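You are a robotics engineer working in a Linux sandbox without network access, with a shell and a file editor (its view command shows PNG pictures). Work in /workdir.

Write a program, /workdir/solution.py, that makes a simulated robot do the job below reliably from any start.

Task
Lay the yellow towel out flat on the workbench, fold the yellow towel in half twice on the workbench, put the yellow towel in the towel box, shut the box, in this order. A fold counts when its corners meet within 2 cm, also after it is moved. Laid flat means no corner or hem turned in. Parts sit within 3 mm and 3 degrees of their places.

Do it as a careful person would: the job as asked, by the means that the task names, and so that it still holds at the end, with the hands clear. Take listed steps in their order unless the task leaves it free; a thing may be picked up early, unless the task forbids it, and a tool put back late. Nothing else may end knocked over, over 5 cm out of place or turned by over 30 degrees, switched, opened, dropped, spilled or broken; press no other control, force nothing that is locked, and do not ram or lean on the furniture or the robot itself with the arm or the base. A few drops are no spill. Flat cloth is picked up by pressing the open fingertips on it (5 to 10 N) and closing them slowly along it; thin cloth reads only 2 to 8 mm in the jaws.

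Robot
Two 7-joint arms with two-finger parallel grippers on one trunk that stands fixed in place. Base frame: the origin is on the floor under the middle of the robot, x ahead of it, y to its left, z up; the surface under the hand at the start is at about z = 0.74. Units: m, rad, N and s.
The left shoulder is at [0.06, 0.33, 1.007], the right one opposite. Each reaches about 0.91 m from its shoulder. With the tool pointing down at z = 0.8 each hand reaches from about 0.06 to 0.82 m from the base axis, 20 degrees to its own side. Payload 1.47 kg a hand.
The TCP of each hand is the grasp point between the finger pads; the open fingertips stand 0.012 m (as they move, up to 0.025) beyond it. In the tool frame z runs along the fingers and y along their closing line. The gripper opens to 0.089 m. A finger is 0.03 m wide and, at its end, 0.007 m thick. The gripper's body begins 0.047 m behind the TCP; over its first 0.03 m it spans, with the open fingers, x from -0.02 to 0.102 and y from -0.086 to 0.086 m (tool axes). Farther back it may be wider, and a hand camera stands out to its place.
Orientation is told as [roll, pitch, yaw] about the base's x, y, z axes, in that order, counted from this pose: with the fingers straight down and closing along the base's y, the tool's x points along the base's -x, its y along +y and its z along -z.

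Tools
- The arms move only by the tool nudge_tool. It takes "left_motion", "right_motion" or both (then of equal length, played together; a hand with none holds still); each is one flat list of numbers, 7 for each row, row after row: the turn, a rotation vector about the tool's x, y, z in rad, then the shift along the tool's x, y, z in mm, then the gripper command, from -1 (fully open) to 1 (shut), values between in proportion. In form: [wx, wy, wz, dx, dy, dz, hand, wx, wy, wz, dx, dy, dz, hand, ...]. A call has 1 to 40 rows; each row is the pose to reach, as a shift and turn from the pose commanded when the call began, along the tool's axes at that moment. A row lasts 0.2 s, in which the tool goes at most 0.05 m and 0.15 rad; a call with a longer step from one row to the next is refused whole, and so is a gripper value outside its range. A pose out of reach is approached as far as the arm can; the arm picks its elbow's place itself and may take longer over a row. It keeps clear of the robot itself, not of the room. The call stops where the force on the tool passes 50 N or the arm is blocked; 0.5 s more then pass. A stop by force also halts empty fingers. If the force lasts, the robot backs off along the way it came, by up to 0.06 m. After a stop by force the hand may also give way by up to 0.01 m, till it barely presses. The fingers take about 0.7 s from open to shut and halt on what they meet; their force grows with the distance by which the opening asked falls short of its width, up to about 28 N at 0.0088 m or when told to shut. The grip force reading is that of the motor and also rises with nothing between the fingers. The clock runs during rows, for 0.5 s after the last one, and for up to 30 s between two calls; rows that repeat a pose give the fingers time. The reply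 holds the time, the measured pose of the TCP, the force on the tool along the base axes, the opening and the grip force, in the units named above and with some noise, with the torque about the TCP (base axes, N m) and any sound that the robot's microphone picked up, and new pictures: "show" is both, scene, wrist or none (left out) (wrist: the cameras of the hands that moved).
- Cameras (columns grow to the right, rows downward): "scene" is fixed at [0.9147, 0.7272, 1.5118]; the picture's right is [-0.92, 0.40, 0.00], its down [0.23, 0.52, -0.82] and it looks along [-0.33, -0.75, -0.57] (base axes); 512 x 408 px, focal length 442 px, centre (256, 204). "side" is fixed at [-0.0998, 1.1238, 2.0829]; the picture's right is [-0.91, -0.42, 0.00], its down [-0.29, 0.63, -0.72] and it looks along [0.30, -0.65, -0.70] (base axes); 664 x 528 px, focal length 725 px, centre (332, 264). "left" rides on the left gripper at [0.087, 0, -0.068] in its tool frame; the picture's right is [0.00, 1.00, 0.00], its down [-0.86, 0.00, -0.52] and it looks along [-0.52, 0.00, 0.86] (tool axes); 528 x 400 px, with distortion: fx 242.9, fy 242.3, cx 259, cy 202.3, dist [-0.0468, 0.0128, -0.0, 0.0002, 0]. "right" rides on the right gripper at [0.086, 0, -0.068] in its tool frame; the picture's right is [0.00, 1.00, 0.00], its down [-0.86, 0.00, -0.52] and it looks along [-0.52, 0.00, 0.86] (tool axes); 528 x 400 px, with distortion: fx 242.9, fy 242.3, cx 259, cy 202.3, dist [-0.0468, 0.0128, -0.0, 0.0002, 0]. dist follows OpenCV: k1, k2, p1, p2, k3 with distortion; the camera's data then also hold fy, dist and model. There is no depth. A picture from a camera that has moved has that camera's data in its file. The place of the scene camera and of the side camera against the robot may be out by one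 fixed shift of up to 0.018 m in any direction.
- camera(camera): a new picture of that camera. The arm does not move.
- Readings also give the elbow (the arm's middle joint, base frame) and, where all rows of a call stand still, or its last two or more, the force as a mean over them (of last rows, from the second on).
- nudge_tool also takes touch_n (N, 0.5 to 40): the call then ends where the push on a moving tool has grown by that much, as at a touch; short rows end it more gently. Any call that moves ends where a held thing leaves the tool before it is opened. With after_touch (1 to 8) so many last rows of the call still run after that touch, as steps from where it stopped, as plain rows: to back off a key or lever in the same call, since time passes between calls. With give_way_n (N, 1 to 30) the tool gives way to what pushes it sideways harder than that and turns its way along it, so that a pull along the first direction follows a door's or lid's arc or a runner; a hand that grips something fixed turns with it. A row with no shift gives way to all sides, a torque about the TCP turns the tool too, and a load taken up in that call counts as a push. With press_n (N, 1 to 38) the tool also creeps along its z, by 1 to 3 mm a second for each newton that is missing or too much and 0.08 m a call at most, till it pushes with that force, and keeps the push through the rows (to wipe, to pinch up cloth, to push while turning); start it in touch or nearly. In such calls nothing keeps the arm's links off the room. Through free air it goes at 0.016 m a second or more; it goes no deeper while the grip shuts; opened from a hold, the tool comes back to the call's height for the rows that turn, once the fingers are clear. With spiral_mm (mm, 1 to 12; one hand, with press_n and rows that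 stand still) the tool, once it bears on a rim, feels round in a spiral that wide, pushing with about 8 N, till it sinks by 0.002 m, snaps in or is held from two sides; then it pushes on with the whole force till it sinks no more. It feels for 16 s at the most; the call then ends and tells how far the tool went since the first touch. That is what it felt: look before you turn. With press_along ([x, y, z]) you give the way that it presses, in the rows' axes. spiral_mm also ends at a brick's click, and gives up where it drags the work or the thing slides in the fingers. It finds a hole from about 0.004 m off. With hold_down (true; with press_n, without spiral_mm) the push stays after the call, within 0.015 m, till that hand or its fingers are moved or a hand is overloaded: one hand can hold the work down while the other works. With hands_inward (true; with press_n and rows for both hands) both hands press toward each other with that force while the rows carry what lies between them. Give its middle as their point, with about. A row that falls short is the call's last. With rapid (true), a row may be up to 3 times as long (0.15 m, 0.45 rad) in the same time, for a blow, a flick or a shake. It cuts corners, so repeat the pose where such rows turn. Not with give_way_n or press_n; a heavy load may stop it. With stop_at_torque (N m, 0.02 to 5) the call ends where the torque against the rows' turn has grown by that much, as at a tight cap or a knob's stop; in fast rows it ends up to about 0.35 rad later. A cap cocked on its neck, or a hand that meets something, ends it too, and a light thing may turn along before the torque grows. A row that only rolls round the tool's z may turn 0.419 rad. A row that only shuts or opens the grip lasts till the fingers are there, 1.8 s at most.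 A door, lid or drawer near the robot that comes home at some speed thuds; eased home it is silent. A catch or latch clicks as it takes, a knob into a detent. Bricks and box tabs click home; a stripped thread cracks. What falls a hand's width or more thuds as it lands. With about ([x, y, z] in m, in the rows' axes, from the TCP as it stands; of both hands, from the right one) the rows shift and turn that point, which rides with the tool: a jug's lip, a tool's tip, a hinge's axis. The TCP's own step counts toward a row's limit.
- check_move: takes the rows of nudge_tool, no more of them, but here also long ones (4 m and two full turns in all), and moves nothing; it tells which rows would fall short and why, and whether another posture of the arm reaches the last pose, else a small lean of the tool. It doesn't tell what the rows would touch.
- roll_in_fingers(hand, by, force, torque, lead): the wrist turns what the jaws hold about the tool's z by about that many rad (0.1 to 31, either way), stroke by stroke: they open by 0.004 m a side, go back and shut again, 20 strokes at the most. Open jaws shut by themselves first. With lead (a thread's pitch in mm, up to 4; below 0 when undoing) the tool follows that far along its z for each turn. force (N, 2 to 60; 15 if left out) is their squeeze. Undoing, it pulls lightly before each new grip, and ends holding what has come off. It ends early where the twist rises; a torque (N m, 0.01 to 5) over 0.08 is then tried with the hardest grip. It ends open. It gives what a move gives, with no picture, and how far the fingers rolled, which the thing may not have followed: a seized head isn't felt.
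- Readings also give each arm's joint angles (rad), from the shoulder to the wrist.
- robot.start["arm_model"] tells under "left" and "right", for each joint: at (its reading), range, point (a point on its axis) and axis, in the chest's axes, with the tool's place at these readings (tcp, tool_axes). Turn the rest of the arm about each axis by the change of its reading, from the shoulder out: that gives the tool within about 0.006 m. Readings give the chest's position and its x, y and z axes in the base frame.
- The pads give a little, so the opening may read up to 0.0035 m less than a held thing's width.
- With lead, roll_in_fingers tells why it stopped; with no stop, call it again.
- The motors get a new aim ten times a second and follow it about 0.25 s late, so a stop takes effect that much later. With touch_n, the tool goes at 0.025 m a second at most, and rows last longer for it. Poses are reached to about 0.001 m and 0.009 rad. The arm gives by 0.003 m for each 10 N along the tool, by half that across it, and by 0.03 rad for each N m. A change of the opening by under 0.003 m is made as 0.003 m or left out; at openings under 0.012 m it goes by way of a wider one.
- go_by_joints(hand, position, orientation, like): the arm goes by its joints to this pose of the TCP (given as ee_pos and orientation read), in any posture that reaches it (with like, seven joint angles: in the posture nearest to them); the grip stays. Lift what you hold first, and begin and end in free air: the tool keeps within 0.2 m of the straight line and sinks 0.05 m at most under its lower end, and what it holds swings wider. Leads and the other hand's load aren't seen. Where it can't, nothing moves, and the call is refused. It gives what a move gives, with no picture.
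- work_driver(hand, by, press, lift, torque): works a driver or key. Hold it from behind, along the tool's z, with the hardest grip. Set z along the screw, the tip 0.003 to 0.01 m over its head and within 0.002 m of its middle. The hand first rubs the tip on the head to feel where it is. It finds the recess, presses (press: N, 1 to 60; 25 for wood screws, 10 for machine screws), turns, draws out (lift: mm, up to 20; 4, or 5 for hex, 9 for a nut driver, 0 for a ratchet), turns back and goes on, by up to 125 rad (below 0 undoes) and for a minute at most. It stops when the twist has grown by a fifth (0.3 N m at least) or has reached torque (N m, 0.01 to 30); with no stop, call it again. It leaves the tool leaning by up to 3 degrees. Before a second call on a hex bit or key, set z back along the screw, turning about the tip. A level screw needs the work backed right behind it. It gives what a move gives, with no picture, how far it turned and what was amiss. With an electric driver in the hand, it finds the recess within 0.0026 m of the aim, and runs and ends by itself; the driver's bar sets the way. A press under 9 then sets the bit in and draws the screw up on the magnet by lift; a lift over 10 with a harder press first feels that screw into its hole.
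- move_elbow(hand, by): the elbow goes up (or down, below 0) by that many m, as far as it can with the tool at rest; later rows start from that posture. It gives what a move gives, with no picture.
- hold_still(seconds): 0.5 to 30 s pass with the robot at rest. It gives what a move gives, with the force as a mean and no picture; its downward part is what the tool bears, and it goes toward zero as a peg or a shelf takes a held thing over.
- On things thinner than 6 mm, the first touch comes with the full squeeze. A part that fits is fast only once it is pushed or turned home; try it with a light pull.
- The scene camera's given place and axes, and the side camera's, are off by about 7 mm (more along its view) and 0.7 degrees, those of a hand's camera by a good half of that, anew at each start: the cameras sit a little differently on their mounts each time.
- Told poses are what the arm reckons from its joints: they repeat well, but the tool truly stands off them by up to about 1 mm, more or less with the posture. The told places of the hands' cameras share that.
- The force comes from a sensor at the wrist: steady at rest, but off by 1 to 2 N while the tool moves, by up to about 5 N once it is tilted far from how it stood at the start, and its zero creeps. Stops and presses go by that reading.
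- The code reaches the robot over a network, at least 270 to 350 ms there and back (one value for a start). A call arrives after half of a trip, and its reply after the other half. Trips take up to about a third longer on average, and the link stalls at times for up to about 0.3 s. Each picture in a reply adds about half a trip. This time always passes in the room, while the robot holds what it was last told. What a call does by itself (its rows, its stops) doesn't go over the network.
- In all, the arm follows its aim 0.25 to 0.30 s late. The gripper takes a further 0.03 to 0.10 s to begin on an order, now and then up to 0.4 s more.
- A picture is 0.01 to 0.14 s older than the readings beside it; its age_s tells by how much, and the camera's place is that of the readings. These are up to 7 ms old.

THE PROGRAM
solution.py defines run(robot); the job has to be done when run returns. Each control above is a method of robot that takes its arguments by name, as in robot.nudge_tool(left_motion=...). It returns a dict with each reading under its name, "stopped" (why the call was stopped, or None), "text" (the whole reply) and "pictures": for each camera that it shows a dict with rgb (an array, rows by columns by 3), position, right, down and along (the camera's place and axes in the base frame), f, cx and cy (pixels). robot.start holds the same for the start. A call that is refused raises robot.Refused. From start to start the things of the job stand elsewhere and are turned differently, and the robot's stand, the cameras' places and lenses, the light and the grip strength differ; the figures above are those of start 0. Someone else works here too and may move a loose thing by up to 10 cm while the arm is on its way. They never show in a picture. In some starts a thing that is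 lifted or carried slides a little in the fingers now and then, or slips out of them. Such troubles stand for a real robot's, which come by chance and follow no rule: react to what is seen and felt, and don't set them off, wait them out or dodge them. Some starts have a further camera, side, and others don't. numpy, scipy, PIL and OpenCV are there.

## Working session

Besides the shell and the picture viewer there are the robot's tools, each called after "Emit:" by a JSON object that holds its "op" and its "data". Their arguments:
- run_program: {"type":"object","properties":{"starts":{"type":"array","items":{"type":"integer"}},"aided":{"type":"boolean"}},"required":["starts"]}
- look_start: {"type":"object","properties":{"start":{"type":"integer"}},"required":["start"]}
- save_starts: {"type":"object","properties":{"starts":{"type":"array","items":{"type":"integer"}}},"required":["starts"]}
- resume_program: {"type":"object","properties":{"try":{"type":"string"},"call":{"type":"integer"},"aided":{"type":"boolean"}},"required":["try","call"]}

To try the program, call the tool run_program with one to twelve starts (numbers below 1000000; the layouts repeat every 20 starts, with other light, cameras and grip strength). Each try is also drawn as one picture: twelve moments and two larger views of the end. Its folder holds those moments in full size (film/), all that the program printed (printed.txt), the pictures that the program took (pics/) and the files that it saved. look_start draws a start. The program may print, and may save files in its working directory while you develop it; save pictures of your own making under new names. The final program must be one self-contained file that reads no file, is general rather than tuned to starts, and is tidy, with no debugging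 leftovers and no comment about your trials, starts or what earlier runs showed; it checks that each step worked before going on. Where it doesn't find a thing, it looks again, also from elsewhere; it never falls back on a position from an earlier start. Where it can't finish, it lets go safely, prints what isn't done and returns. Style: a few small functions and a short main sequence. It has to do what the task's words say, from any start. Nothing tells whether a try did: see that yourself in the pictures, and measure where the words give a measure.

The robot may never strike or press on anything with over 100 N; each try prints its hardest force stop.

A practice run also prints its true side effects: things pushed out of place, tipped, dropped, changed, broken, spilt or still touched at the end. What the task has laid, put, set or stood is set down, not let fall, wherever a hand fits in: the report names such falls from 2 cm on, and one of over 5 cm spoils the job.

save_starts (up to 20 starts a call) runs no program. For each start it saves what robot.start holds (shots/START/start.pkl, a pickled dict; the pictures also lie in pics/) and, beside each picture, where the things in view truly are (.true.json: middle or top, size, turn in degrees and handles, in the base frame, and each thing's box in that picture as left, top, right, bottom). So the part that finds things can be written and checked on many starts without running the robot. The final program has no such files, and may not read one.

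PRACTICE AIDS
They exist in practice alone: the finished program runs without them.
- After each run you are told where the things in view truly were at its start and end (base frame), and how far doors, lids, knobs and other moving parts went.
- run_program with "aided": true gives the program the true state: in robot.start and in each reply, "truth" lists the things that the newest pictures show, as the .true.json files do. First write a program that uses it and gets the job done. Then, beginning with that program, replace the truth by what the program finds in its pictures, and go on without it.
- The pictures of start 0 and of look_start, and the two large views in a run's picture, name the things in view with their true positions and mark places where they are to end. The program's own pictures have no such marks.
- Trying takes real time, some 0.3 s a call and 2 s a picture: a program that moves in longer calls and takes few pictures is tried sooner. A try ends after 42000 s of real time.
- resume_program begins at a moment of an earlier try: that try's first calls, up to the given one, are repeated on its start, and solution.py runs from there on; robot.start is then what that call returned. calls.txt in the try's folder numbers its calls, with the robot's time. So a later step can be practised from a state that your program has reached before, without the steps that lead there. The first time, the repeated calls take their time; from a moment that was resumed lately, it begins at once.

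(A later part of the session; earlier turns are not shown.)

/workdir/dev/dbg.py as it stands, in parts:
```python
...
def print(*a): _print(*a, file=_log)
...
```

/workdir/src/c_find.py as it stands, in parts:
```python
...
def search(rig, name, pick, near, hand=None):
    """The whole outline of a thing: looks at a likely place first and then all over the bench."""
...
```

```bash
cd /workdir; cat src/e_fold.py src/f_lid.py src/g_main.py; cat src/z*; cat dev/mk2.sh dev/s.sh dev/brief.sh dev/last.sh
```

```text
# ---------------------------------------------------------------- folding

def check_folded(rig, near, size, layers):
    """The corners of the folded towel, if it has the size it should have."""
    patch = find_towel(rig, near, "right", layers)
    if (patch.size > size + 0.03).any() or (patch.size < size - 0.02).any() or patch.area < 0.88 * patch.size.prod():
        raise Trouble("the layers of the fold do not meet")
    return rectangle_of(patch)


def fold_lengthwise(rig, site, quad):
    """Lifts the middles of the short hems and draws the hanging halves down, one on the other."""
    across = unit(quad[0] + quad[3] - quad[1] - quad[2])
    ahead = vec(across[1], -across[0])
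    way = 1.0 if (quad[2] + quad[3] - quad[0] - quad[1]) @ across > 0 else -1.0
    spots = {h: ((a + b) / 2 - SIDE[h] * 0.022 * across + way * 0.008 * ahead, heading(ahead) + SIDE[h] * np.pi / 2)
             for h, a, b in (("left", quad[0], quad[3]), ("right", quad[1], quad[2]))}
    pinch(rig, spots, 0.04)
    spacing = np.linalg.norm(spots["left"][0] - spots["right"][0])
    yaws = {h: SIDE[h] * np.pi / 2 for h in HANDS}
    x, y = site.near + 0.14 - 0.02 * (way - 1), site.right + TOWEL[0] / 2 + 0.06
    stations = [both_at(x + way * dx, y, spacing, z, yaws) for dx, z in ((0.14, 0.93), (0.09, 0.89), (0.0, 0.795), (-0.07, 0.775))]
    carry(rig, in_turn([{h: changed(rig.aim[h], z=0.82) for h in HANDS}, stations[0]]), 0.15, rest=2)
    carry(rig, in_turn(stations[1:]), 0.15)
    rig.set_gap(HANDS, 0.06)
    return check_folded(rig, vec(x, y), TOWEL * (1, 0.5), 2), way


def edge_pinch(rig, edge, inward, depth, layers):
    """The inner finger pins the layers while the outer one scoops them up from the bench."""
    pin = vec(*(edge + depth * inward), BENCH + layers * LAYER - 0.0007)
    yaw = -np.pi + wrapped(closing_yaw(inward), np.pi)

    def at(gap):
        tilt = min(0.48, np.arcsin((pin[2] - BENCH - 0.001) / (gap + FINGER)))
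        p = pose((0, 0), 0, yaw, gap, inward * tilt)
        p[:3] = pin - vec(*(inward * np.cos(tilt)), np.sin(tilt)) * gap / 2 - axes_of(p)[:, 2] * tip_length(gap)
        return p

    closing = [at(gap) for gap in np.linspace(depth + 0.007, 0.011 + 0.0037 * layers, 8)]
    rig.travel({"right": changed(closing[0], rise=0.006 * layers)})
    rig.move({"right": closing[:1]}, speed=0.03, rest=1)
    rig.play({"right": closing[1:] + [changed(closing[-1], gap=0)]})
    if not rig.holds("right"):
        raise Trouble("the fingers found no cloth")
    return changed(rig.aim["right"], lean=(0, 0))


def fold_across(rig, quad, hems):
    """Turns the right end of the folded strip over onto its left end; hems tells on which side its corners lie."""
    left, right = (quad[3], quad[2]) if hems > 0 else (quad[0], quad[1])
    across = unit(left - right)
    to_middle = -hems * 0.068 * vec(across[1], -across[0])
    depth = 0.048
    start = edge_pinch(rig, right + to_middle, across, depth, 2)
    end = changed(start, xy=left + to_middle - (depth + 0.004) * across + 0.04 * to_middle, z=0.795)
    arc = ((0.06, 0.035), (0.42, 0.13), (0.6, 0.13), (0.97, 0.025), (1, 0))
    carry(rig, {"right": [changed(start + (end - start) * share, rise=rise) for share, rise in arc]}, 0.15)
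    rig.set_gap(["right"], 0.055)
    rig.move({"right": [changed(end, xy=end[:2] + 0.05 * across, gap=0.055)]}, speed=0.06)
    return left + to_middle - TOWEL[0] / 4 * across


def stow(rig, site, quad):
    """Carries the packet by its open end, which keeps the corners together, and lays it taut in the box."""
    across = unit(quad[0] + quad[3] - quad[1] - quad[2])
    held = edge_pinch(rig, (quad[0] + quad[3]) / 2, -across, 0.05, 4)
    lift = ((0.02, 0.82), (0.12, 0.94), (0.12, 1.02))
    carry(rig, {"right": [changed(held, xy=held[:2] - shift * across, z=z) for shift, z in lift]}, 0.15)
    at = lambda x, z, gap=0: pose(site.box[:2] + (x + gap / 2) * along(site.box[2]), z, site.box[2] - 1.5 * np.pi, gap)
    carry(rig, {"right": [at(-0.092, 1.02)]}, 0.18, rest=2)
    carry(rig, {"right": [at(*point) for point in ((-0.092, 0.935), (-0.04, 0.90), (0.015, 0.845), (0.048, 0.80), (0.05, 0.785))]}, 0.1)
    rig.play({"right": [at(0.044, 0.785, gap) for gap in np.linspace(0.012, 0.052, 7)]})
    rig.move({"right": [at(0.044, 0.835, 0.052)]}, speed=0.06)


def is_stowed(rig, site):
    """Whether a packet of the right size lies within the box's walls."""
    site.box = find_box(rig, site.box)
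    patches = look_at(rig, "right", site.box[:2], 1.0, grip_yaw("right", site.box)).patches("towel", BENCH + 0.022)
    inside = footprint(site.box, BOX - 0.01)
    return bool(patches) and beyond_hull(patches[0].outline, inside).max() < 0.004 and np.abs(patches[0].size - TOWEL / 2).max() < 0.03


# ---------------------------------------------------------------- the lid

def holds_lid(rig, hand):
    return rig.aim[hand][6] == 0 and abs(rig.gap(hand) - KNOB) < 0.005


def take_lid(rig, hand, place, highest=LID_TOP):
    """Feels for the plate beside the knob and grips the knob; returns the hand's pose."""
    yaw = grip_yaw(hand, place)
    rig.travel({hand: pose(place, highest + tip_length(0.06) + 0.035, yaw, 0.06)})
    if not rig.touch_down(hand, LID_TOP + tip_length(0.06) - 0.005, 3) or rig.aim[hand][2] > highest + tip_length(0.06) + 0.008:
        raise Trouble("the fingers did not come down beside the knob")
    at = pose(place, rig.aim[hand][2] + 0.002 + tip_length(KNOB) - tip_length(0.06), yaw, 0.06)
    rig.play({hand: [at, at, changed(at, gap=0)]})
    if not holds_lid(rig, hand):
        raise Trouble("the fingers missed the knob")
    return rig.aim[hand]


def set_lid_down(rig, hand, over):
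    carry(rig, {hand: [changed(rig.aim[hand], z=over[2]), over]}, 0.15)
    rig.touch_down(hand, BENCH + 0.03, 7)
    rig.set_gap([hand], 0.06)


def shift_lid(rig, site, goal):
    """The left hand sets the lid down elsewhere on the bench."""
    site.lid = find_lid(rig, "left", site.lid)
    at = take_lid(rig, "left", site.lid)
    set_lid_down(rig, "left", changed(at, xy=goal[:2], yaw=at[3] + wrapped(goal[2] - site.lid[2], np.pi), rise=0.04))
    site.lid = find_lid(rig, "left", goal)


def free_box(rig, site):
    """Lays the lid back on the bench if it has fallen on the box or against it."""
    yaw = grip_yaw("right", site.box)
    knobs = look_at(rig, "right", site.box[:2] + (0, 0.13), 1.08, yaw).knobs(RIM)
    if knobs and np.linalg.norm(knobs[0] - site.box[:2]) < 0.28:
        knobs = look_at(rig, "right", knobs[0] + 0.11 * along(yaw), 1.08, yaw).knobs(RIM) or knobs
        at = take_lid(rig, "right", vec(*knobs[0], site.box[2]), RIM + 0.025)
        site.lid = vec(site.box[0] - 0.01, site.box[1] + 0.37, site.box[2])
        set_lid_down(rig, "right", changed(at, xy=site.lid[:2], z=RIM + 0.11))


def make_room(rig, site):
    """Moves the lid aside if the towel could not be spread between it and the box."""
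    if footprint(site.lid)[:, 1].min() - site.right < TOWEL[0] + 0.10:
        goals = [vec(site.lid[0] - back, site.right + TOWEL[0] + 0.12 + BOX[0] / 2, np.pi / 2) for back in (0, 0.02, 0.04)]
        shift_lid(rig, site, min(goals, key=lambda goal: overlap(footprint(goal), site.tray)))


def lid_in_hand(rig, yaw, drop):
    """Centre, yaw, height and slopes of the held lid's top, which is expected by drop under the TCP."""
    position = rig.measured("right")[0]
    top = position[2] - drop
    patch = max(rig.look("right").patches("wood", top), key=lambda p: len(p.slopes), default=None)
    if patch is not None and holds_lid(rig, "right"):
        seen, share = fit_block(patch, vec(*position[:2], yaw), (top - PLATE, top), 0.02)
        if share > 0.85 and np.linalg.norm(seen[:2] - position[:2]) < 0.02 and abs(seen[3]) < 0.02:
            return seen + vec(0, 0, 0, top, 0, 0)
    raise Trouble("the lid does not sit as it should")


def seat_lid(rig, box, see):
    """Lines the held lid up with the box, lowers it and eases it off any rim that it rides on."""
    beside = 0.02 * along(rig.aim["right"][3] + np.pi)
    for _ in range(3):
        lid, now = see(), rig.aim["right"]
        shift, turn = box[:2] + beside - lid[:2], wrapped(box[2] - lid[2], np.pi)
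        now = changed(now, xy=rig.measured("right")[0][:2] + shift, yaw=now[3] + turn, lean=now[4:6] - lid[4:])
        if np.linalg.norm(shift) < 0.002 and max(abs(turn), *abs(lid[4:])) < 0.012:
            break
        carry(rig, {"right": [now]}, 0.08, rest=1)
    seated = changed(now, xy=now[:2] - beside, rise=RIM + PLATE - lid[3])
    for _ in range(4):
        carry(rig, {"right": [changed(seated, rise=0.011)]}, 0.08, rest=1)
        rig.move({"right": [changed(seated, rise=-0.004)]}, speed=0.025, touch_n=4)
        rig.play({"right": [rig.aim["right"]] * 4}, press_n=4)
        lid = see()
        if lid[3] + np.abs(lid[4:]) @ BOX / 2 < RIM + PLATE + 0.0035:
            return
        seated[:2] -= 0.0015 * unit(lid[4:])
    raise Trouble("the lid does not sink into the box")


def shut_box(rig, site):
    """Takes the lid by its knob and seats it on the box."""
    if np.linalg.norm(site.lid[:2] - SHOULDER["right"][:2]) > 0.67:
        shift_lid(rig, site, vec(site.box[0] - 0.03, max(site.middle + 0.05, -0.1), np.pi / 2))
        site.box = find_box(rig, site.box)
    box, site.lid = site.box, find_lid(rig, "right", site.lid)
    at = take_lid(rig, "right", site.lid)
    drop = at[2] - LID_TOP
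    bias = (lid_in_hand(rig, site.lid[2], drop) - vec(0, 0, 0, LID_TOP, 0, 0)) * vec(0, 0, 0, 1, 0, 0)
    over = pose(box[:2] + (0, 0.02), at[2] + RIM - BENCH + 0.025, grip_yaw("right", box), 0)
    turned = changed(over, xy=box[:2] + (0, 0.31), z=at[2] + 0.04)
    carry(rig, {"right": [changed(at, rise=0.04), turned, changed(over, xy=box[:2] + (0, 0.24))]}, 0.18)
    carry(rig, {"right": [over]}, 0.15, rest=1)
    seat_lid(rig, box, lambda: lid_in_hand(rig, box[2], drop) - bias)
    rig.set_gap(["right"], 0.06)


# ---------------------------------------------------------------- the job

def pack_towel(rig, site):
    make_room(rig, site)
    flat = lay_flat(rig, site)
    strip, hems = fold_lengthwise(rig, site, flat)
    packet = fold_across(rig, strip, hems)
    site.box = find_box(rig, site.box)
    stow(rig, site, check_folded(rig, packet, TOWEL / 2, 4))


def do_job(rig, site):
    packed = False
    for _ in range(8):
        try:
            if packed:
                free_box(rig, site)
            else:
                pack_towel(rig, site)
            packed = is_stowed(rig, site)
            if packed:
                return shut_box(rig, site)
        except Trouble as trouble:
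            recover(rig, site, trouble)
    raise Trouble("the box is not shut" if packed else "the towel does not lie folded in the box")


def run(robot):
    rig = Rig(robot)
    try:
        do_job(rig, Site(rig))
        print("The towel lies folded in the shut box.")
    except Trouble as trouble:
        print("Not done:", trouble)
    rig.travel({})
#!/bin/sh
cd /workdir; cat src/[a-y]_*.py dev/dbg.py $(for f in "$@"; do echo dev/$f.py; done) > solution.py; python3 -c "import ast;ast.parse(open('solution.py').read())"; date
#!/bin/sh
# s.sh [rundir] : short log of the last run
d=${1:-$(ls /workdir/runs | tail -1)}
grep -v "seen\|settle\|^\[towel\]" /workdir/runs/$d/log.txt | sed 's/ j=\[[^]]*\]//g; s/ wall=[0-9]*//; s/ elb=[-0-9.]*//; s/d01,23|12,30|02,13//; s/\([^0-9]\)0\./\1./g' | cut -c1-170
#!/bin/sh
# brief.sh rundir : condensed log
grep -v "^    seen\|^    site" /workdir/runs/$1/log.txt | grep -v '^\[carried\]\|^\[after\]\|^\[towel\]\|    mount\|    box \[\|in hand\|    lid \[\|settle' | sed 's/ j=\[[^]]*\]//g; s/ wall=[0-9]*//; s/ elb=[-0-9.]*//; s/ size=\[[^]]*\]//; s/ mid=\[[^]]*\]//; s/d01,23|12,30|02,13//; s/0\.\([0-9]\)/.\1/g; s/ clear=1.00//' | cut -c1-190
#!/bin/sh
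# last.sh [n pics] [cols] [width] [run dir]
d=${4:-$(ls -d /workdir/runs/* | tail -1)}; cd $d/pics
/workdir/dev/mont.py /workdir/v/m.png ${2:-4} ${3:-440} $(ls *.png | grep -v '^000' | tail -${1:-12}); echo $d; datecat: 'src/z*': No such file or directory
```

```bash
cd /workdir; cat dev/dbg.py; ls runs | tail -16; for s in 0 1; do echo == $s; sh dev/brief.sh 025_start$s; done
```

```text
import time
np.set_printoptions(precision=4, suppress=True, linewidth=200)
_log = open('log.txt', 'w', buffering=1); _print = print
def print(*a): _print(*a, file=_log)
_Rig = Rig
class Rig(_Rig):
    def __init__(s, robot):
        s.truth = {}; s.t0 = time.time(); s.note(robot.start); s.elbow = 0
        _Rig.__init__(s, robot)
    def note(s, r):
        for t in r.get('truth') or []: s.truth[t['name']] = t
    def play(s, paths, **kw):
        try: return _Rig.play(s, paths, **kw)
        finally:
            s.elbow = min(s.elbow, s.reply['right_elbow'][1])
            extra = [l for l in s.reply['text'].split('\n') if not l.startswith(('time_s', 'left_', 'right_', 'chest')) and 'joints allow' not in l and 'as much as was asked' not in l]
            if extra: print('   !!', s.reply['time_s'], ' | '.join(extra)); s.say('after')
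    def swing(s, hand, goal):
        print('   swing', hand, goal); _Rig.swing(s, hand, goal); s.say('swung', [hand])
    def look(s, cam):
        r = s.robot.camera(camera=cam); s.note(r)
        if cam in HANDS:
            d = np.array(r[cam + '_ee_pos']) - s.reply[cam + '_ee_pos'] if cam + '_ee_pos' in r else A(0, 0, 0)
            if np.linalg.norm(d) > 0.0007: print('   settle', d)
        return View(r['pictures'][cam], s.mount.get(cam, np.zeros(6)))
    def say(s, tag, hands=HANDS):
        r = s.reply; f = lambda v, n=3: str(np.round(v, n).tolist()).replace(' ', '')
        print(f"[{tag}] t={r['time_s']} wall={time.time()-s.t0:.0f} elb={s.elbow:.2f}", *[f"| {h[0]} {f(r[h+'_ee_pos'])} w={r[h+'_grip_width']} j={f(r[h+'_joint angles'],1)}" for h in hands])
    def towel(s, cam=None):
        if cam: s.look(cam)
        t = s.truth.get('yellow towel')
        if not t: return
        C = np.array(t['own_corners'])
        print('    true', str(t['own_corners']).replace(' ', ''), 'top', t['top_z'], 'open', t['lies_open'], *([] if np.ptp(C[:, :2], axis=0).max() < 0.07 else [[round(1000 * np.linalg.norm(C[a] - C[b])) for a, b in ((0, 1), (2, 3), (1, 2), (3, 0), (0, 2), (1, 3))]]),
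              *([] if np.ptp(C[:, :2], axis=0).max() >= 0.07 else ['REL', str(np.round(1000 * (C[np.argsort(C[:, 2])] - C[np.argmin(C[:, 2])])[1:]).astype(int).tolist()).replace(' ', ''), 'MAX', round(1000 * max(np.linalg.norm((a - b)[:2]) for a in C for b in C))])); return t
A = vec; PI = np.pi
def _wrap(name, after):
    f = globals().get(name)
    if f is None: return
    def g(*a, **k):
        r = f(*a, **k); after(r, *a, **k); return r
    globals()[name] = g
def _before(name, before):
    f = globals().get(name)
    if f is None: return
    def g(*a, **k):
        before(*a, **k); return f(*a, **k)
    globals()[name] = g
_wrap('find_towel', lambda p, rig, *a: (rig.say('towel', []), print(f'    seen a={p.area/TOWEL.prod():.3f} size={p.size} mid={p.middle} clear={p.clear.mean():.2f}', *[f'({c.tip[0]:.3f},{c.tip[1]:.3f})f{c.flaw:.1f}{_which(rig, c.tip)}' for c in corners_of(p.outline)]), rig.towel()))
for _n, _t in (('find_lid', 'towel box lid'), ('find_box', 'towel box')):
    _wrap(_n, lambda p, rig, *a, _n=_n, _t=_t: print('   ', _n[5:], p, 'true', {k: v for k, v in rig.truth.get(_t, {}).items() if k in ('centre', 'top', 'yaw', 'tilt')}))
def _which(rig, xy):
    t = rig.truth.get('yellow towel')
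    if not t: return ''
    d = np.linalg.norm(np.array(t['own_corners'])[:, :2] - xy, axis=1); return f'c{np.argmin(d)}@{1000*d.min():.0f}'
_before('spread', lambda rig, site, l, r: print('== spread', *[f'({c.tip[0]:.2f},{c.tip[1]:.2f})f{c.flaw:.1f} {_which(rig, c.tip)}' for c in (l, r)], f'len {np.linalg.norm(l.tip - r.tip):.3f}'))
_before('trail', lambda rig, site, hand, xy, yaw, gap, *a: print('== trail', hand, 'heap' if gap > .05 else 'tip', np.round(xy, 2), _which(rig, xy)))
_wrap('fit_mount', lambda r, *a: print('    mount', *r))
_wrap('rectangle_of', lambda r, *a: print('    quad', str(np.round(r, 3).tolist()).replace(' ', '')))
_wrap('pinch', lambda r, rig, spots, *a: rig.say('pinched', list(spots)))
_wrap('edge_pinch', lambda r, rig, *a, **k: rig.say('edge pinched', ['right']))
_wrap('carry', lambda r, rig, ways, *a, **k: rig.say('carried' + (' taut' if r else ''), list(ways)))
_before('recover', lambda rig, *a: rig.say('RECOVER'))
for _n in ('fold_lengthwise', 'fold_across', 'stow', 'shift_lid', 'shut_box', 'free_box'): _before(_n, lambda *a, _n=_n, **k: print('==', _n))
_wrap('lid_in_hand', lambda r, rig, *a: print('    in hand', r, 'tcp', rig.measured('right')[0], 'F', rig.force('right'), {k: v for k, v in rig.truth.get('towel box lid', {}).items() if k in ('centre', 'yaw', 'tilt')}))
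_wrap('is_stowed', lambda r, rig, *a: (print('== stowed', r), rig.towel()))
_wrap('make_room', lambda r, rig, site: print('    site', site.near, site.right, site.left, site.middle))
021_start12
022_start12
023_start12
024_start12
025_start0
025_start1
025_start10
025_start13
025_start14
025_start16
025_start2
025_start4
025_start5
025_start6
025_start7
025_start8
== 0
    true [[.768,.141,.76],[.842,.264,.796],[.641,.281,.776],[.644,.102,.747]] top .799 open .32 [148, 181, 203, 131, 190, 260]
== trail left heap [.73 .19] c0@64
[pinched] t=49.6 | l [.732,.194,.79] w=.012
    true [[.402,-.175,.743],[.599,-.121,.747],[.485,-.084,.743],[.39,-.187,.744]] top .778 open .43 [204, 140, 120, 17, 123, 219]
== trail right tip [ .58 -.12] c1@20
[pinched] t=75.7 | r [.579,-.121,.768] w=.0045
    true [[.503,-.343,.743],[.333,-.389,.745],[.547,-.114,.743],[.499,-.029,.756]] top .774 open .56 [176, 98, 348, 314, 233, 397]
== spread (.47,.04)f1.0 c3@78 (.50,-.34)f1.3 c0@2 len .390
[RECOVER] t=102.5 | l [.472,.024,.776] w=.0 | r [.49,-.33,.768] w=.0045
Trying again: the fingers found no cloth
    true [[.515,-.353,.743],[.347,-.393,.746],[.548,-.116,.743],[.501,-.029,.756]] top .765 open .55 [173, 100, 342, 325, 239, 395]
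== spread (.47,.03)f1.1 c3@65 (.52,-.36)f.8 c0@2 len .388
[pinched] t=122.8 | l [.477,.009,.776] w=.0039 | r [.503,-.339,.768] w=.0048
[carried taut] t=128.8 | l [.519,-.023,1.061] w=.0039 | r [.52,-.386,1.06] w=.0036
    true [[.338,-.393,.775],[.435,-.385,.743],[.475,-.126,.743],[.392,-.052,.743]] top .779 open .41 [102, 111, 262, 347, 302, 336]
== spread (.32,-.02)f1.6 c3@82 (.47,-.32)f1.9 c1@75 len .340
[pinched] t=155.9 | l [.331,-.035,.773] w=.0056 | r [.453,-.323,.771] w=.0059
[carried taut] t=161.2 | l [.52,-.038,1.061] w=.0048 | r [.52,-.373,1.059] w=.0056
    true [[.376,-.384,.747],[.397,-.389,.753],[.435,-.161,.743],[.398,-.047,.751]] top .788 open .29 [22, 120, 231, 338, 231, 342]
== trail right heap [ .36 -.15] c2@77
[pinched] t=186.1 | r [.36,-.148,.782] w=.0143
    true [[.498,-.301,.749],[.477,-.197,.752],[.408,-.34,.772],[.408,-.254,.778]] top .797 open .27 [106, 86, 160, 106, 101, 93]
== trail right tip [ .48 -.22] c1@20
[pinched] t=21.8 | r [.477,-.216,.773] w=.0028
    true [[.449,-.114,.767],[.315,-.346,.759],[.569,-.062,.758],[.62,-.106,.743]] top .776 open .46 [268, 69, 381, 173, 131, 388]
== spread (.51,.00)f.8 c2@84 (.30,-.35)f3.6 c1@13 len .412
[pinched] t=237.6 | l [.51,-.023,.773] w=.0056 | r [.317,-.336,.768] w=.0028
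[carried taut] t=242.2 | l [.52,-.025,1.06] w=.0053 | r [.52,-.385,1.061] w=.0028
    true [[.6,-.349,.743],[.324,-.4,.75],[.404,-.042,.77],[.474,.024,.762]] top .777 open .83 [281, 97, 367, 394, 365, 450]
== spread (.47,.04)f1.5 c3@14 (.60,-.35)f.9 c0@2 len .409
[pinched] t=27.1 | l [.46,.014,.776] w=.0045 | r [.584,-.337,.768] w=.0039
[carried taut] t=276.5 | l [.52,-.015,1.06] w=.0036 | r [.521,-.393,1.059] w=.0025
    true [[.31,-.405,.745],[.579,-.396,.743],[.572,.003,.743],[.297,-.017,.747]] top .75 open 1.0 [269, 276, 399, 388, 485, 472]
    quad [[.294,-.013],[.298,-.408],[.579,-.398],[.573,.004]]
== fold_lengthwise
[pinched] t=302.7 | l [.443,-.027,.771] w=.0045 | r [.448,-.381,.769] w=.0081
    true [[.5,-.424,.743],[.48,-.422,.751],[.508,-.038,.746],[.501,-.039,.743]] top .765 open .51 [22, 8, 385, 385, 386, 384]
    quad [[.37,-.018],[.361,-.421],[.508,-.426],[.51,-.036]]
== fold_across
[edge pinched] t=324.5 | r [.44,-.393,.771] w=.0084
    true [[.5,-.047,.761],[.474,-.028,.762],[.508,-.037,.746],[.501,-.039,.743]] top .781 open .27 REL [[7,2,3],[-1,-8,18],[-27,11,19]] MAX 35
    quad [[.354,-.019],[.359,-.232],[.51,-.236],[.512,-.035]]
== stow
[edge pinched] t=349.1 | r [.434,-.056,.774] w=.0109
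== stowed True
    true [[.536,-.651,.765],[.554,-.628,.765],[.557,-.655,.748],[.556,-.643,.748]] top .789 open .28 REL [[0,0,0],[-3,27,17],[-21,4,17]] MAX 29
== shut_box
The towel lies folded in the shut box.
== 1
    true [[.717,.187,.76],[.795,.307,.796],[.594,.331,.776],[.592,.151,.747]] top .799 open .33 [148, 182, 203, 131, 190, 261]
== trail left heap [.68 .24] c0@61
[pinched] t=47.9 | l [.682,.238,.786] w=.0121
    true [[.525,-.17,.745],[.564,-.068,.743],[.399,-.006,.743],[.314,-.214,.743]] top .793 open .4 [109, 225, 176, 216, 207, 290]
== trail right tip [ .55 -.07] c1@19
[pinched] t=72.3 | r [.545,-.072,.768] w=.0053
    true [[.464,-.338,.743],[.37,-.361,.743],[.559,-.112,.743],[.586,.029,.743]] top .779 open .51 [97, 144, 313, 387, 245, 446]
== spread (.59,.03)f.8 c3@2 (.30,-.29)f1.0 c1@104 len .427
[pinched] t=99.4 | l [.569,.02,.768] w=.0048 | r [.319,-.283,.771] w=.0056
    true [[.475,-.306,.743],[.41,-.384,.743],[.432,-.076,.745],[.38,.058,.743]] top .78 open .5 [102, 144, 309, 376, 234, 443]
== spread (.38,.06)f1.1 c3@5 (.48,-.30)f1.0 c0@2 len .373
[pinched] t=13.2 | l [.376,.037,.768] w=.0053 | r [.458,-.294,.768] w=.0036
[carried taut] t=136.3 | l [.52,.007,1.06] w=.0048 | r [.52,-.332,1.059] w=.0024
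    true [[.308,-.348,.748],[.582,-.352,.743],[.578,.048,.743],[.308,.028,.759]] top .759 open 1.0 [274, 271, 400, 376, 479, 469]
    quad [[.301,.033],[.306,-.353],[.584,-.352],[.582,.048]]
== fold_lengthwise
[pinched] t=161.6 | l [.45,.017,.77] w=.0065 | r [.454,-.331,.769] w=.0032
    true [[.516,-.371,.744],[.475,-.368,.748],[.491,.025,.743],[.432,-.013,.745]] top .772 open .52 [41, 70, 393, 368, 397, 358]
    quad [[.362,.027],[.375,-.365],[.52,-.369],[.495,.022]]
== fold_across
[edge pinched] t=184.8 | r [.451,-.34,.77] w=.008
    true [[.487,.011,.755],[.449,.02,.761],[.492,.027,.743],[.43,-.014,.743]] top .78 open .27 REL [[0,0,0],[-5,-16,12],[-43,-7,18]] MAX 74
    quad [[.348,.018],[.365,-.184],[.515,-.173],[.498,.022]]
== stow
[edge pinched] t=209.8 | r [.427,-.007,.776] w=.0112
== stowed True
    true [[.496,-.604,.76],[.505,-.567,.767],[.51,-.608,.748],[.402,-.539,.748]] top .812 open .25 [39, 128, 45, 115, 19, 108]
== shut_box
   !! 249.7 stopped in row 5 (right hand): the held thing left the tool; the commanded pose is now the measured one
[RECOVER] t=249.7 | l [.38,.62,1.02] w=.0864 | r [.372,.135,.819] w=.0
Trying again: stopped in row 5 (right hand): the held thing left the tool; the commanded pose is now the measured one
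== free_box
== stowed True
    true [[.496,-.604,.76],[.505,-.567,.767],[.51,-.608,.748],[.402,-.539,.748]] top .812 open .25 [39, 128, 45, 115, 19, 108]
== shut_box
   !! 276.5 stopped in row 12 (right hand): the held thing left the tool; the commanded pose is now the measured one
[RECOVER] t=276.5 | l [.38,.62,1.02] w=.0864 | r [.404,-.12,.818] w=.0
Trying again: stopped in row 12 (right hand): the held thing left the tool; the commanded pose is now the measured one
== free_box
== stowed True
    true [[.496,-.604,.76],[.505,-.567,.767],[.51,-.608,.748],[.402,-.539,.748]] top .812 open .25 [39, 128, 45, 115, 19, 108]
== shut_box
   !! 311.9 stopped in row 5 (right hand): the held thing left the tool; the commanded pose is now the measured one
[RECOVER] t=311.9 | l [.381,.621,1.02] w=.0864 | r [.404,-.124,.818] w=.0
Trying again: stopped in row 5 (right hand): the held thing left the tool; the commanded pose is now the measured one
== free_box
== stowed True
    true [[.496,-.604,.76],[.505,-.567,.767],[.51,-.608,.748],[.402,-.539,.748]] top .812 open .25 [39, 128, 45, 115, 19, 108]
== shut_box
The towel lies folded in the shut box.
```

```bash
cd /workdir; for s in 2 4 5 7 8 10 13 14 16; do echo == START $s; sh dev/brief.sh 025_start$s | grep -B2 -A9 '== fold_lengthwise' | grep -v '^\[pinched\|^\[edge\|^== shut\|^--' | cut -c1-150| tail -12; echo "   rounds: $(grep -c '== spread\|== trail' runs/025_start$s/log.txt) folds: $(grep -c '== fold_length' runs/025_start$s/log.txt)"; grep -A1 '== stowed' runs/025_start$s/log.txt | tail -1 | sed 's/0\./\./g' | cut -c1-190; done
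```

```text
== START 2
    true [[.305,-.359,.749],[.572,-.366,.749],[.595,.031,.743],[.316,.038,.746]] top .752 open 1.0 [267, 279, 398, 397, 486, 478]
    quad [[.314,.035],[.294,-.357],[.574,-.368],[.598,.032]]
== fold_lengthwise
    true [[.51,-.376,.743],[.483,-.374,.757],[.506,.013,.748],[.498,.014,.743]] top .773 open .52 [30, 9, 388, 390, 389, 389]
    quad [[.366,.029],[.368,-.368],[.518,-.378],[.508,.016]]
== fold_across
    true [[.501,-.009,.763],[.468,.021,.758],[.505,.013,.748],[.497,.014,.743]] top .779 open .28 REL [[8,-1,5],[-29,7,15],[4,-23,20]] MAX 45
    quad [[.352,.025],[.36,-.186],[.508,-.18],[.509,.016]]
== stow
   rounds: 25 folds: 1
    true [[.492,-.603,.765],[.514,-.569,.763],[.516,-.602,.753],[.513,-.6,.748]] top .776 open .26 REL [[3,-2,5],[1,31,15],[-21,-3,17]] MAX 40
== START 4
    true [[.309,-.411,.751],[.575,-.43,.743],[.598,-.03,.743],[.32,-.03,.748]] top .754 open 1.0 [267, 278, 401, 381, 478, 474]
    quad [[.313,-.032],[.31,-.417],[.581,-.431],[.599,-.027]]
== fold_lengthwise
    true [[.511,-.417,.743],[.481,-.424,.748],[.507,-.041,.747],[.502,-.031,.743]] top .76 open .52 [31, 12, 384, 386, 376, 394]
    quad [[.367,-.015],[.359,-.416],[.519,-.425],[.507,-.034]]
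== fold_across
    true [[.497,-.06,.762],[.464,-.026,.754],[.504,-.039,.747],[.5,-.03,.743]] top .776 open .29 REL [[4,-9,4],[-36,4,11],[-3,-30,19]] MAX 47
    quad [[.349,-.022],[.358,-.232],[.505,-.234],[.507,-.032]]
== stow
   rounds: 4 folds: 1
    true [[.52,-.652,.776],[.559,-.616,.77],[.563,-.647,.754],[.57,-.647,.748]] top .778 open .28 REL [[-7,0,6],[-11,31,22],[-50,-5,28]] MAX 53
== START 5
[RECOVER] t=1213.0 | l [.378,.62,1.02] w=.0888 | r [.484,.018,1.05] w=.0864
Trying again: the layers of the fold do not meet
    true [[.495,.121,.751],[.48,.118,.743],[.492,.106,.76],[.459,.132,.759]] top .782 open .28 REL [[15,3,8],[-21,14,16],[12,-12,17]] MAX 42
    true [[.299,-.258,.75],[.565,-.275,.752],[.593,.121,.745],[.317,.129,.747]] top .756 open 1.0 [267, 276, 397, 387, 480, 474]
    quad [[.311,.127],[.295,-.258],[.57,-.277],[.596,.124]]
== fold_lengthwise
    true [[.519,-.27,.743],[.489,-.264,.757],[.492,.121,.743],[.443,.082,.743]] top .771 open .52 [34, 63, 385, 360, 392, 349]
    quad [[.366,.125],[.373,-.267],[.524,-.269],[.496,.121]]
== fold_across
    true [[.486,.106,.755],[.453,.115,.75],[.494,.126,.743],[.444,.083,.743]] top .782 open .28 REL [[0,0,0],[-41,-11,7],[-8,-20,12]] MAX 66
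    quad [[.342,.109],[.366,-.083],[.518,-.073],[.5,.123]]
== stow
   rounds: 37 folds: 5
    true [[.537,-.501,.76],[.554,-.467,.76],[.559,-.504,.748],[.48,-.389,.747]] top .786 open .26 [38, 140, 39, 126, 25, 108]
== START 7
== trail right heap [ .44 -.24] c1@98
    true [[.436,-.28,.743],[.391,-.326,.751],[.561,-.064,.751],[.55,-.057,.743]] top .789 open .43 [65, 15, 312, 250, 250, 313]
== spread (.56,-.06)f.7 c2@2 (.34,-.33)f3.9 c1@55 len .351
    true [[.527,-.354,.743],[.259,-.305,.743],[.305,.075,.743],[.573,.038,.743]] top .75 open .99 [272, 271, 383, 395, 483, 465]
    quad [[.303,.079],[.259,-.3],[.534,-.357],[.576,.036]]
== fold_lengthwise
    true [[.42,-.329,.745],[.414,-.321,.749],[.422,.064,.75],[.425,.056,.744]] top .764 open .52 [11, 10, 385, 385, 393, 377]
    quad [[.419,.068],[.414,-.327],[.552,-.324],[.555,.074]]
== fold_across
    true [[.431,.061,.762],[.429,.07,.755],[.422,.064,.748],[.425,.056,.743]] top .779 open .27 REL [[-3,8,5],[4,14,12],[6,5,19]] MAX 15
    quad [[.423,.07],[.411,-.134],[.56,-.126],[.563,.067]]
== stow
   rounds: 18 folds: 3
    true [[.547,-.42,.765],[.561,-.42,.759],[.566,-.419,.753],[.559,-.419,.748]] top .78 open .27 REL [[7,0,5],[2,-1,11],[-12,-1,17]] MAX 19
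== START 8
    true [[.499,.004,.749],[.481,.015,.751],[.504,.016,.743],[.43,.003,.743]] top .779 open .26 [21, 75, 24, 69, 14, 53]
    quad [[.364,.029],[.371,-.184],[.517,-.177],[.509,.013]]
== stow
    true [[.297,.037,.743],[.569,.036,.743],[.578,-.36,.743],[.309,-.347,.759]] top .759 open 1.0 [272, 270, 396, 385, 486, 463]
    quad [[.292,.042],[.298,-.353],[.582,-.362],[.572,.039]]
== fold_lengthwise
    true [[.424,.017,.743],[.466,-.03,.748],[.407,-.372,.746],[.422,-.355,.763]] top .766 open .52 [63, 28, 347, 373, 389, 328]
    quad [[.425,.016],[.408,-.372],[.545,-.387],[.558,.016]]
== fold_across
    true [[.427,.021,.743],[.466,-.029,.748],[.432,-.001,.752],[.449,.011,.75]] top .785 open .27 REL [[39,-50,5],[22,-10,7],[5,-22,9]] MAX 63
    quad [[.438,.018],[.407,-.183],[.552,-.188],[.563,.005]]
== stow
   rounds: 49 folds: 7
    true [[.521,-.464,.748],[.513,-.498,.748],[.495,-.461,.762],[.51,-.478,.755]] top .789 open .27 REL [[-8,-34,0],[-11,-14,7],[-26,3,14]] MAX 41
== START 10
== trail right heap [ .49 -.2 ] c3@137
    true [[.496,-.083,.744],[.463,-.054,.743],[.48,-.292,.76],[.361,-.253,.743]] top .789 open .3 [44, 126, 239, 217, 210, 224]
== spread (.47,-.05)f2.1 c1@4 (.35,-.37)f2.1 c3@120 len .340
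    true [[.348,.031,.752],[.62,.014,.743],[.599,-.383,.743],[.332,-.354,.759]] top .759 open 1.0 [273, 269, 398, 385, 484, 468]
    quad [[.341,.035],[.323,-.357],[.603,-.384],[.621,.013]]
== fold_lengthwise
    true [[.46,.017,.743],[.54,-.007,.745],[.427,-.368,.743],[.456,-.359,.764]] top .777 open .52 [84, 37, 378, 377, 386, 362]
    quad [[.459,.013],[.428,-.364],[.561,-.396],[.597,.002]]
== fold_across
    true [[.46,.018,.743],[.54,-.009,.743],[.461,.013,.749],[.496,.026,.748]] top .782 open .28 [84, 37, 82, 37, 8, 56]
    quad [[.465,.023],[.44,-.176],[.587,-.182],[.609,.01]]
== stow
   rounds: 42 folds: 6
    true [[.614,-.466,.748],[.579,-.545,.763],[.602,-.467,.754],[.62,-.504,.753]] top .786 open .28 [88, 41, 82, 39, 13, 59]
== START 13
== trail right heap [ .43 -.25] c3@127
    true [[.537,-.129,.743],[.513,-.134,.743],[.427,-.338,.743],[.392,-.376,.743]] top .792 open .33 [25, 52, 221, 286, 236, 271]
== spread (.54,-.13)f1.4 c0@1 (.27,-.34)f2.0 c3@132 len .343
    true [[.317,.035,.752],[.585,.027,.743],[.587,-.372,.744],[.312,-.354,.75]] top .752 open 1.0 [268, 276, 399, 389, 488, 469]
    quad [[.308,.04],[.303,-.356],[.585,-.375],[.588,.026]]
== fold_lengthwise
    true [[.412,.001,.758],[.434,.008,.753],[.407,-.373,.744],[.438,-.378,.756]] top .759 open .53 [24, 34, 382, 380, 374, 386]
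    quad [[.408,.008],[.406,-.376],[.551,-.396],[.551,.008]]
== fold_across
    true [[.412,.002,.752],[.434,.009,.749],[.412,.0,.762],[.445,.028,.756]] top .777 open .28 REL [[-22,-7,3],[11,19,7],[-22,-9,13]] MAX 43
    quad [[.412,.021],[.404,-.183],[.557,-.177],[.564,.021]]
== stow
   rounds: 22 folds: 6
    true [[.496,-.475,.76],[.466,-.485,.748],[.491,-.46,.772],[.511,-.493,.755]] top .784 open .27 REL [[45,-8,7],[30,10,12],[25,25,24]] MAX 46
== START 14
    true [[.41,-.043,.743],[.43,-.036,.747],[.412,-.038,.756],[.431,-.012,.748]] top .782 open .29 REL [[20,7,4],[21,31,5],[2,5,13]] MAX 37
    quad [[.414,-.018],[.404,-.227],[.561,-.219],[.546,-.015]]
== stow
    true [[.581,.024,.743],[.316,-.001,.744],[.327,-.392,.748],[.6,-.374,.75]] top .759 open 1.0 [266, 274, 391, 399, 487, 469]
    quad [[.306,.006],[.325,-.388],[.606,-.373],[.588,.028]]
== fold_lengthwise
    true [[.494,-.036,.748],[.526,-.054,.743],[.521,-.435,.743],[.497,-.377,.761]] top .795 open .57 [37, 65, 381, 341, 400, 325]
    quad [[.379,-.049],[.386,-.44],[.526,-.433],[.531,-.037]]
== fold_across
    true [[.497,-.034,.748],[.529,-.052,.743],[.514,-.053,.754],[.457,-.073,.753]] top .782 open .29 [37, 60, 19, 56, 26, 76]
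    quad [[.374,-.05],[.36,-.237],[.529,-.241],[.536,-.037]]
== stow
   rounds: 26 folds: 4
    true [[.561,-.632,.748],[.412,-.618,.755],[.542,-.65,.752],[.529,-.588,.758]] top .82 open .27 [150, 64, 134, 55, 26, 121]
== START 16
    true [[.414,.01,.75],[.421,.011,.743],[.414,.016,.762],[.427,.03,.753]] top .773 open .28 REL [[-7,-1,7],[6,19,10],[-7,5,19]] MAX 24
    quad [[.41,.028],[.404,-.176],[.558,-.168],[.551,.035]]
== stow
    true [[.31,.033,.744],[.585,.037,.743],[.58,-.363,.745],[.314,-.343,.763]] top .763 open 1.0 [275, 267, 400, 377, 479, 467]
    quad [[.309,.04],[.297,-.348],[.582,-.363],[.588,.037]]
== fold_lengthwise
    true [[.417,.009,.749],[.427,.016,.743],[.408,-.371,.743],[.441,-.37,.765]] top .765 open .54 [14, 40, 387, 380, 380, 387]
    quad [[.414,.015],[.409,-.373],[.55,-.392],[.556,.009]]
== fold_across
    true [[.417,.009,.749],[.427,.016,.743],[.417,.001,.76],[.452,.029,.752]] top .782 open .29 REL [[-10,-7,6],[25,13,9],[-10,-15,17]] MAX 45
    quad [[.418,.021],[.404,-.177],[.555,-.18],[.57,.018]]
== stow
   rounds: 35 folds: 5
    true [[.505,-.466,.748],[.369,-.62,.752],[.487,-.46,.758],[.517,-.495,.752]] top .786 open .29 [205, 46, 199, 32, 21, 194]
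```

```bash
cd /workdir; for s in 0 1 2 4 5 7 8 10 13 14 16; do echo == START $s $(grep 'Trying again' runs/025_start$s/log.txt | cut -c15-60 | sort | uniq -c | tr '\n' ';'); grep -v '^\[\|seen' runs/025_start$s/log.txt | grep -B2 -A1 '== fold_lengthwise' | grep true | python3 -c "
import sys,ast,re,numpy as np
L=[np.array(ast.literal_eval(re.search(r'\[\[.*?\]\]',l).group(0))) for l in sys.stdin]
for a,b in zip(L[::2],L[1::2]):
    ids=[np.argmax(a[:,:2]@w) for w in ((-1,1),(-1,-1),(1,-1),(1,1))]
    a=a[ids];b=b[ids]
    way=1 if (a[2]+a[3]-a[0]-a[1])[1]>0 else -1
    f=lambda v:str(np.round(1000*v).astype(int).tolist()).replace(' ','')
    print('  flat z',f(a[:,2]-.743),'near/far len',f(np.array([np.linalg.norm(a[0]-a[1]),np.linalg.norm(a[2]-a[3])])),'shear',f(np.array([(a[3]-a[0])[1],(a[2]-a[1])[1]])),'way',way,'near-far L',f(b[0]-b[3]),'R',f(b[1]-b[2]))
"; done
```

```text
== START 0 1 the fingers found no cloth;
  flat z [4,2,0,0] near/far len [388,399] shear [20,9] way 1 near-far L [-7,-1,-3] R [20,-2,-8]
== START 1 1 stopped in row 12 (right hand): the held thing; 2 stopped in row 5 (right hand): the held thing ;
  flat z [16,5,0,0] near/far len [376,400] shear [20,-4] way 1 near-far L [-59,-38,2] R [41,-3,-4]
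== START 2 1 the fingers found no cloth; 1 the towel does not come to lie flat;
  flat z [3,6,6,0] near/far len [397,398] shear [-7,-7] way -1 near-far L [-8,1,-5] R [27,-2,-14]
== START 4
  flat z [5,8,0,0] near/far len [381,401] shear [0,-19] way -1 near-far L [-5,10,-4] R [30,7,-5]
== START 5 1 stopped in row 9 (right hand): the held thing ; 6 the fingers found no cloth; 2 the layers of the fold do not meet;
  flat z [1,13,0,6] near/far len [384,397] shear [4,-9] way -1 near-far L [-1,-4,8] R [17,39,7]
  flat z [4,17,0,0] near/far len [388,397] shear [-15,-24] way -1 near-far L [-41,-4,-1] R [8,51,8]
  flat z [5,16,0,1] near/far len [386,400] shear [-8,-22] way -1 near-far L [-24,2,0] R [39,8,17]
  flat z [3,9,7,5] near/far len [391,397] shear [9,3] way 1 near-far L [-15,-3,-7] R [29,7,-12]
  flat z [4,7,9,2] near/far len [387,397] shear [-8,-17] way -1 near-far L [-49,-39,0] R [30,-6,-14]
== START 7 1 a pose is out of reach; 1 the fingers found no cloth; 1 the fingers missed the knob; 2 the layers of the fold do not meet;
  flat z [6,14,1,2] near/far len [386,395] shear [-16,-26] way -1 near-far L [-68,16,0] R [16,54,12]
  flat z [15,10,5,2] near/far len [381,399] shear [13,-5] way 1 near-far L [0,-8,-9] R [27,-2,-10]
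  flat z [0,0,0,0] near/far len [383,395] shear [-37,-49] way -1 near-far L [-3,8,6] R [-6,8,4]
== START 8 5 a pose is out of reach; 1 stopped in row 13 (right hand): the held thing; 1 stopped in row 6 (right hand): the held thing ; 1 stopped in row 9 (left hand): the held thing l; 9 the fingers found no cloth; 4 the layers of the fold do not meet;
  flat z [12,4,0,1] near/far len [387,400] shear [11,-2] way 1 near-far L [17,0,10] R [-9,4,5]
  flat z [16,4,0,1] near/far len [387,398] shear [19,8] way 1 near-far L [-6,4,-7] R [24,6,-2]
  flat z [0,6,0,0] near/far len [383,400] shear [0,-17] way -1 near-far L [-37,22,0] R [15,5,2]
  flat z [1,7,0,15] near/far len [390,397] shear [-8,-15] way -1 near-far L [-32,2,0] R [10,8,6]
  flat z [18,11,0,4] near/far len [380,396] shear [13,-3] way 1 near-far L [-25,-10,-10] R [26,8,-6]
  flat z [0,11,8,7] near/far len [388,389] shear [58,56] way 1 near-far L [-74,-10,0] R [33,-13,-9]
  flat z [0,16,0,0] near/far len [385,396] shear [-1,-13] way -1 near-far L [-42,47,-5] R [15,17,17]
== START 10 1 stopped in row 3 (right hand): the held thing ; 1 stopped in row 4 (right hand): the held thing ; 10 the fingers found no cloth; 1 the fingers missed the knob;
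  flat z [16,1,0,4] near/far len [381,399] shear [5,-14] way -1 near-far L [-275,-5,0] R [-272,-16,13]
  flat z [4,0,0,1] near/far len [389,397] shear [21,13] way 1 near-far L [-275,22,1] R [-266,8,2]
  flat z [1,9,7,0] near/far len [383,394] shear [8,-3] way 1 near-far L [-272,17,9] R [-267,29,16]
== START 13 1 stopped in row 3 (right hand): the held thing ; 1 stopped in row 4 (left hand): the held thing l; 4 the fingers found no cloth; 2 the layers of the fold do not meet;
  flat z [17,5,6,0] near/far len [386,397] shear [8,-3] way 1 near-far L [-31,-10,-8] R [20,2,-11]
  flat z [17,6,10,0] near/far len [381,399] shear [8,-10] way -1 near-far L [-260,-11,17] R [-266,0,-2]
  flat z [4,1,6,1] near/far len [393,397] shear [0,-4] way -1 near-far L [-263,-1,3] R [-261,-2,-6]
  flat z [0,0,0,0] near/far len [387,408] shear [20,0] way 1 near-far L [268,-8,-9] R [0,0,0]
== START 14 1 stopped in row 13 (right hand): the held thing; 7 the fingers found no cloth;
  flat z [16,8,4,0] near/far len [384,396] shear [14,2] way 1 near-far L [-253,-17,13] R [-269,-11,5]
  flat z [9,4,0,0] near/far len [394,400] shear [-8,-14] way -1 near-far L [-21,-6,-5] R [15,31,14]
  flat z [1,5,7,0] near/far len [391,399] shear [25,18] way 1 near-far L [32,-18,-5] R [24,-58,-18]
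== START 16 1 stopped in row 13 (right hand): the held thing; 5 the fingers found no cloth; 1 the layers of the fold do not meet;
  flat z [0,18,4,0] near/far len [381,402] shear [14,-7] way 1 near-far L [29,-6,-6] R [-7,-3,-10]
  flat z [5,16,0,0] near/far len [383,399] shear [13,-3] way 1 near-far L [270,2,-1] R [271,8,-10]
  flat z [10,7,2,0] near/far len [382,397] shear [5,-10] way -1 near-far L [-7,-1,6] R [3,25,10]
  flat z [1,20,2,0] near/far len [377,400] shear [4,-20] way -1 near-far L [-10,-7,6] R [33,1,22]
```

```bash
cd /workdir; cat dev/top.py dev/mont.py | head -70; ls runs/025_start4 runs/025_start4/pics runs/025_start4/film; grep -n camera runs/025_start4/calls.txt | cut -c1-80
```

```text
import sys; sys.path.insert(0,'/workdir/dev')
from dv import *
exec(open('src/a_rig.py').read()+open('src/b_see.py').read())
def draw(f,z,S,H,W):
    pic=load(f); v=View(pic); ps=v.patches('towel',z)
    if not ps: return np.zeros((H,W,3),np.uint8)
    p=ps[0]; c=p.middle
    X,Y=np.meshgrid(c[0]+(H/2-np.arange(H))/S,c[1]+(W/2-np.arange(W))/S,indexing='ij')
    sl=v.slopes_to(np.column_stack([X.ravel(),Y.ravel(),X.ravel()*0+z])).clip(-1.6,1.6)
    uv=cv2.projectPoints(np.column_stack([sl,np.ones(len(sl))]),np.zeros(3),np.zeros(3),v.lens,v.dist)[0].reshape(H,W,2).astype(np.float32)
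    im=cv2.remap(pic['rgb'],uv[...,0],uv[...,1],cv2.INTER_CUBIC).astype(float)
    im=np.clip(im*200/np.percentile(im[...,0],90),0,255).astype(np.uint8)
    for x in np.arange(-.3,.3,.02):
        for y in np.arange(-.3,.3,.02): cv2.circle(im,(int(W/2-y*S),int(H/2-x*S)),1,(0,0,255),-1)
    cv2.circle(im,(int(W/2-(v.position[1]-c[1])*S),int(H/2-(v.position[0]-c[0])*S)),5,(255,0,0),1)
    cv2.putText(im,f.split('/')[-3][:11]+' '+f.split('/')[-1][:3],(3,16),0,.55,(255,0,0),2)
    return im
if __name__=='__main__':
    n,z,S,H,W=int(sys.argv[1]),float(sys.argv[2]),*map(int,sys.argv[3:6])
    ims=[draw(f,z,S,H,W) for f in sys.argv[6:]]
    while len(ims)%n: ims.append(ims[0]*0)
    save('v/m.png',np.vstack([np.hstack(ims[i:i+n]) for i in range(0,len(ims),n)]))
#!/usr/bin/env python3
"""mont.py out cols width file..."""
import sys,cv2,numpy as np,os
out,cols,w=sys.argv[1],int(sys.argv[2]),int(sys.argv[3]); ims=[]
for f in sys.argv[4:]:
    im=cv2.imread(f); h=int(w*0.78); s=min(w/im.shape[1],h/im.shape[0])
    im=cv2.resize(im,None,fx=s,fy=s,interpolation=cv2.INTER_AREA if s<1 else cv2.INTER_CUBIC)
    c=np.zeros((h,w,3),np.uint8); c[:min(h,im.shape[0]),:min(w,im.shape[1])]=im[:h,:w]
    cv2.putText(c,os.path.basename(f)[:-4],(3,14),0,0.5,(0,0,255),1); ims.append(c)
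while len(ims)%cols: ims.append(ims[0]*0)
cv2.imwrite(out,np.vstack([np.hstack(ims[i:i+cols]) for i in range(0,len(ims),cols)]))
runs/025_start4:
calls.txt
film
film.png
log.txt
pics
printed.txt
solution.py

runs/025_start4/film:
00_0s.png
01_23s.png
02_42s.png
03_65s.png
04_88s.png
05_107s.png
06_120s.png
07_144s.png
08_178s.png
09_213s.png
10_254s.png
11_302s.png

runs/025_start4/pics:
000_left.json
000_left.png
000_right.json
000_right.png
000_scene.json
000_scene.png
000_side.json
000_side.png
003_right.json
003_right.png
005_right.json
005_right.png
007_right.json
007_right.png
010_right.json
010_right.png
012_right.json
012_right.png
015_right.json
015_right.png
017_left.json
017_left.png
020_left.json
020_left.png
022_left.json
022_left.png
025_left.json
025_left.png
035_left.json
035_left.png
038_left.json
038_left.png
040_left.json
040_left.png
042_left.json
042_left.png
054_right.json
054_right.png
066_right.json
066_right.png
081_right.json
081_right.png
095_right.json
095_right.png
106_right.json
106_right.png
116_right.json
116_right.png
118_right.json
118_right.png
130_right.json
130_right.png
132_right.json
132_right.png
135_right.json
135_right.png
139_right.json
139_right.png
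143_right.json
143_right.png
145_right.json
145_right.png
149_right.json
149_right.png
2:2 6.1 s camera
4:4 8.1 s camera
6:6 10.5 s camera
8:8 15.4 s camera
10:10 19.3 s camera
12:12 23.4 s camera
14:14 27.7 s camera
16:16 30.3 s camera
18:18 33.1 s camera
20:20 36.5 s camera
28:28 52.6 s camera
30:30 56.6 s camera
32:32 58.7 s camera
34:34 60.6 s camera
42:42 88.2 s camera
50:50 113.2 s camera
61:61 149.9 s camera
72:72 184.3 s camera
81:81 209.7 s camera
89:89 230.0 s camera
91:91 234.2 s camera
101:101 264.6 s camera
103:103 267.0 s camera
105:105 272.4 s camera
109:109 280.9 s camera
112:112 288.6 s camera
114:114 290.4 s camera
118:118 296.3 s camera
```

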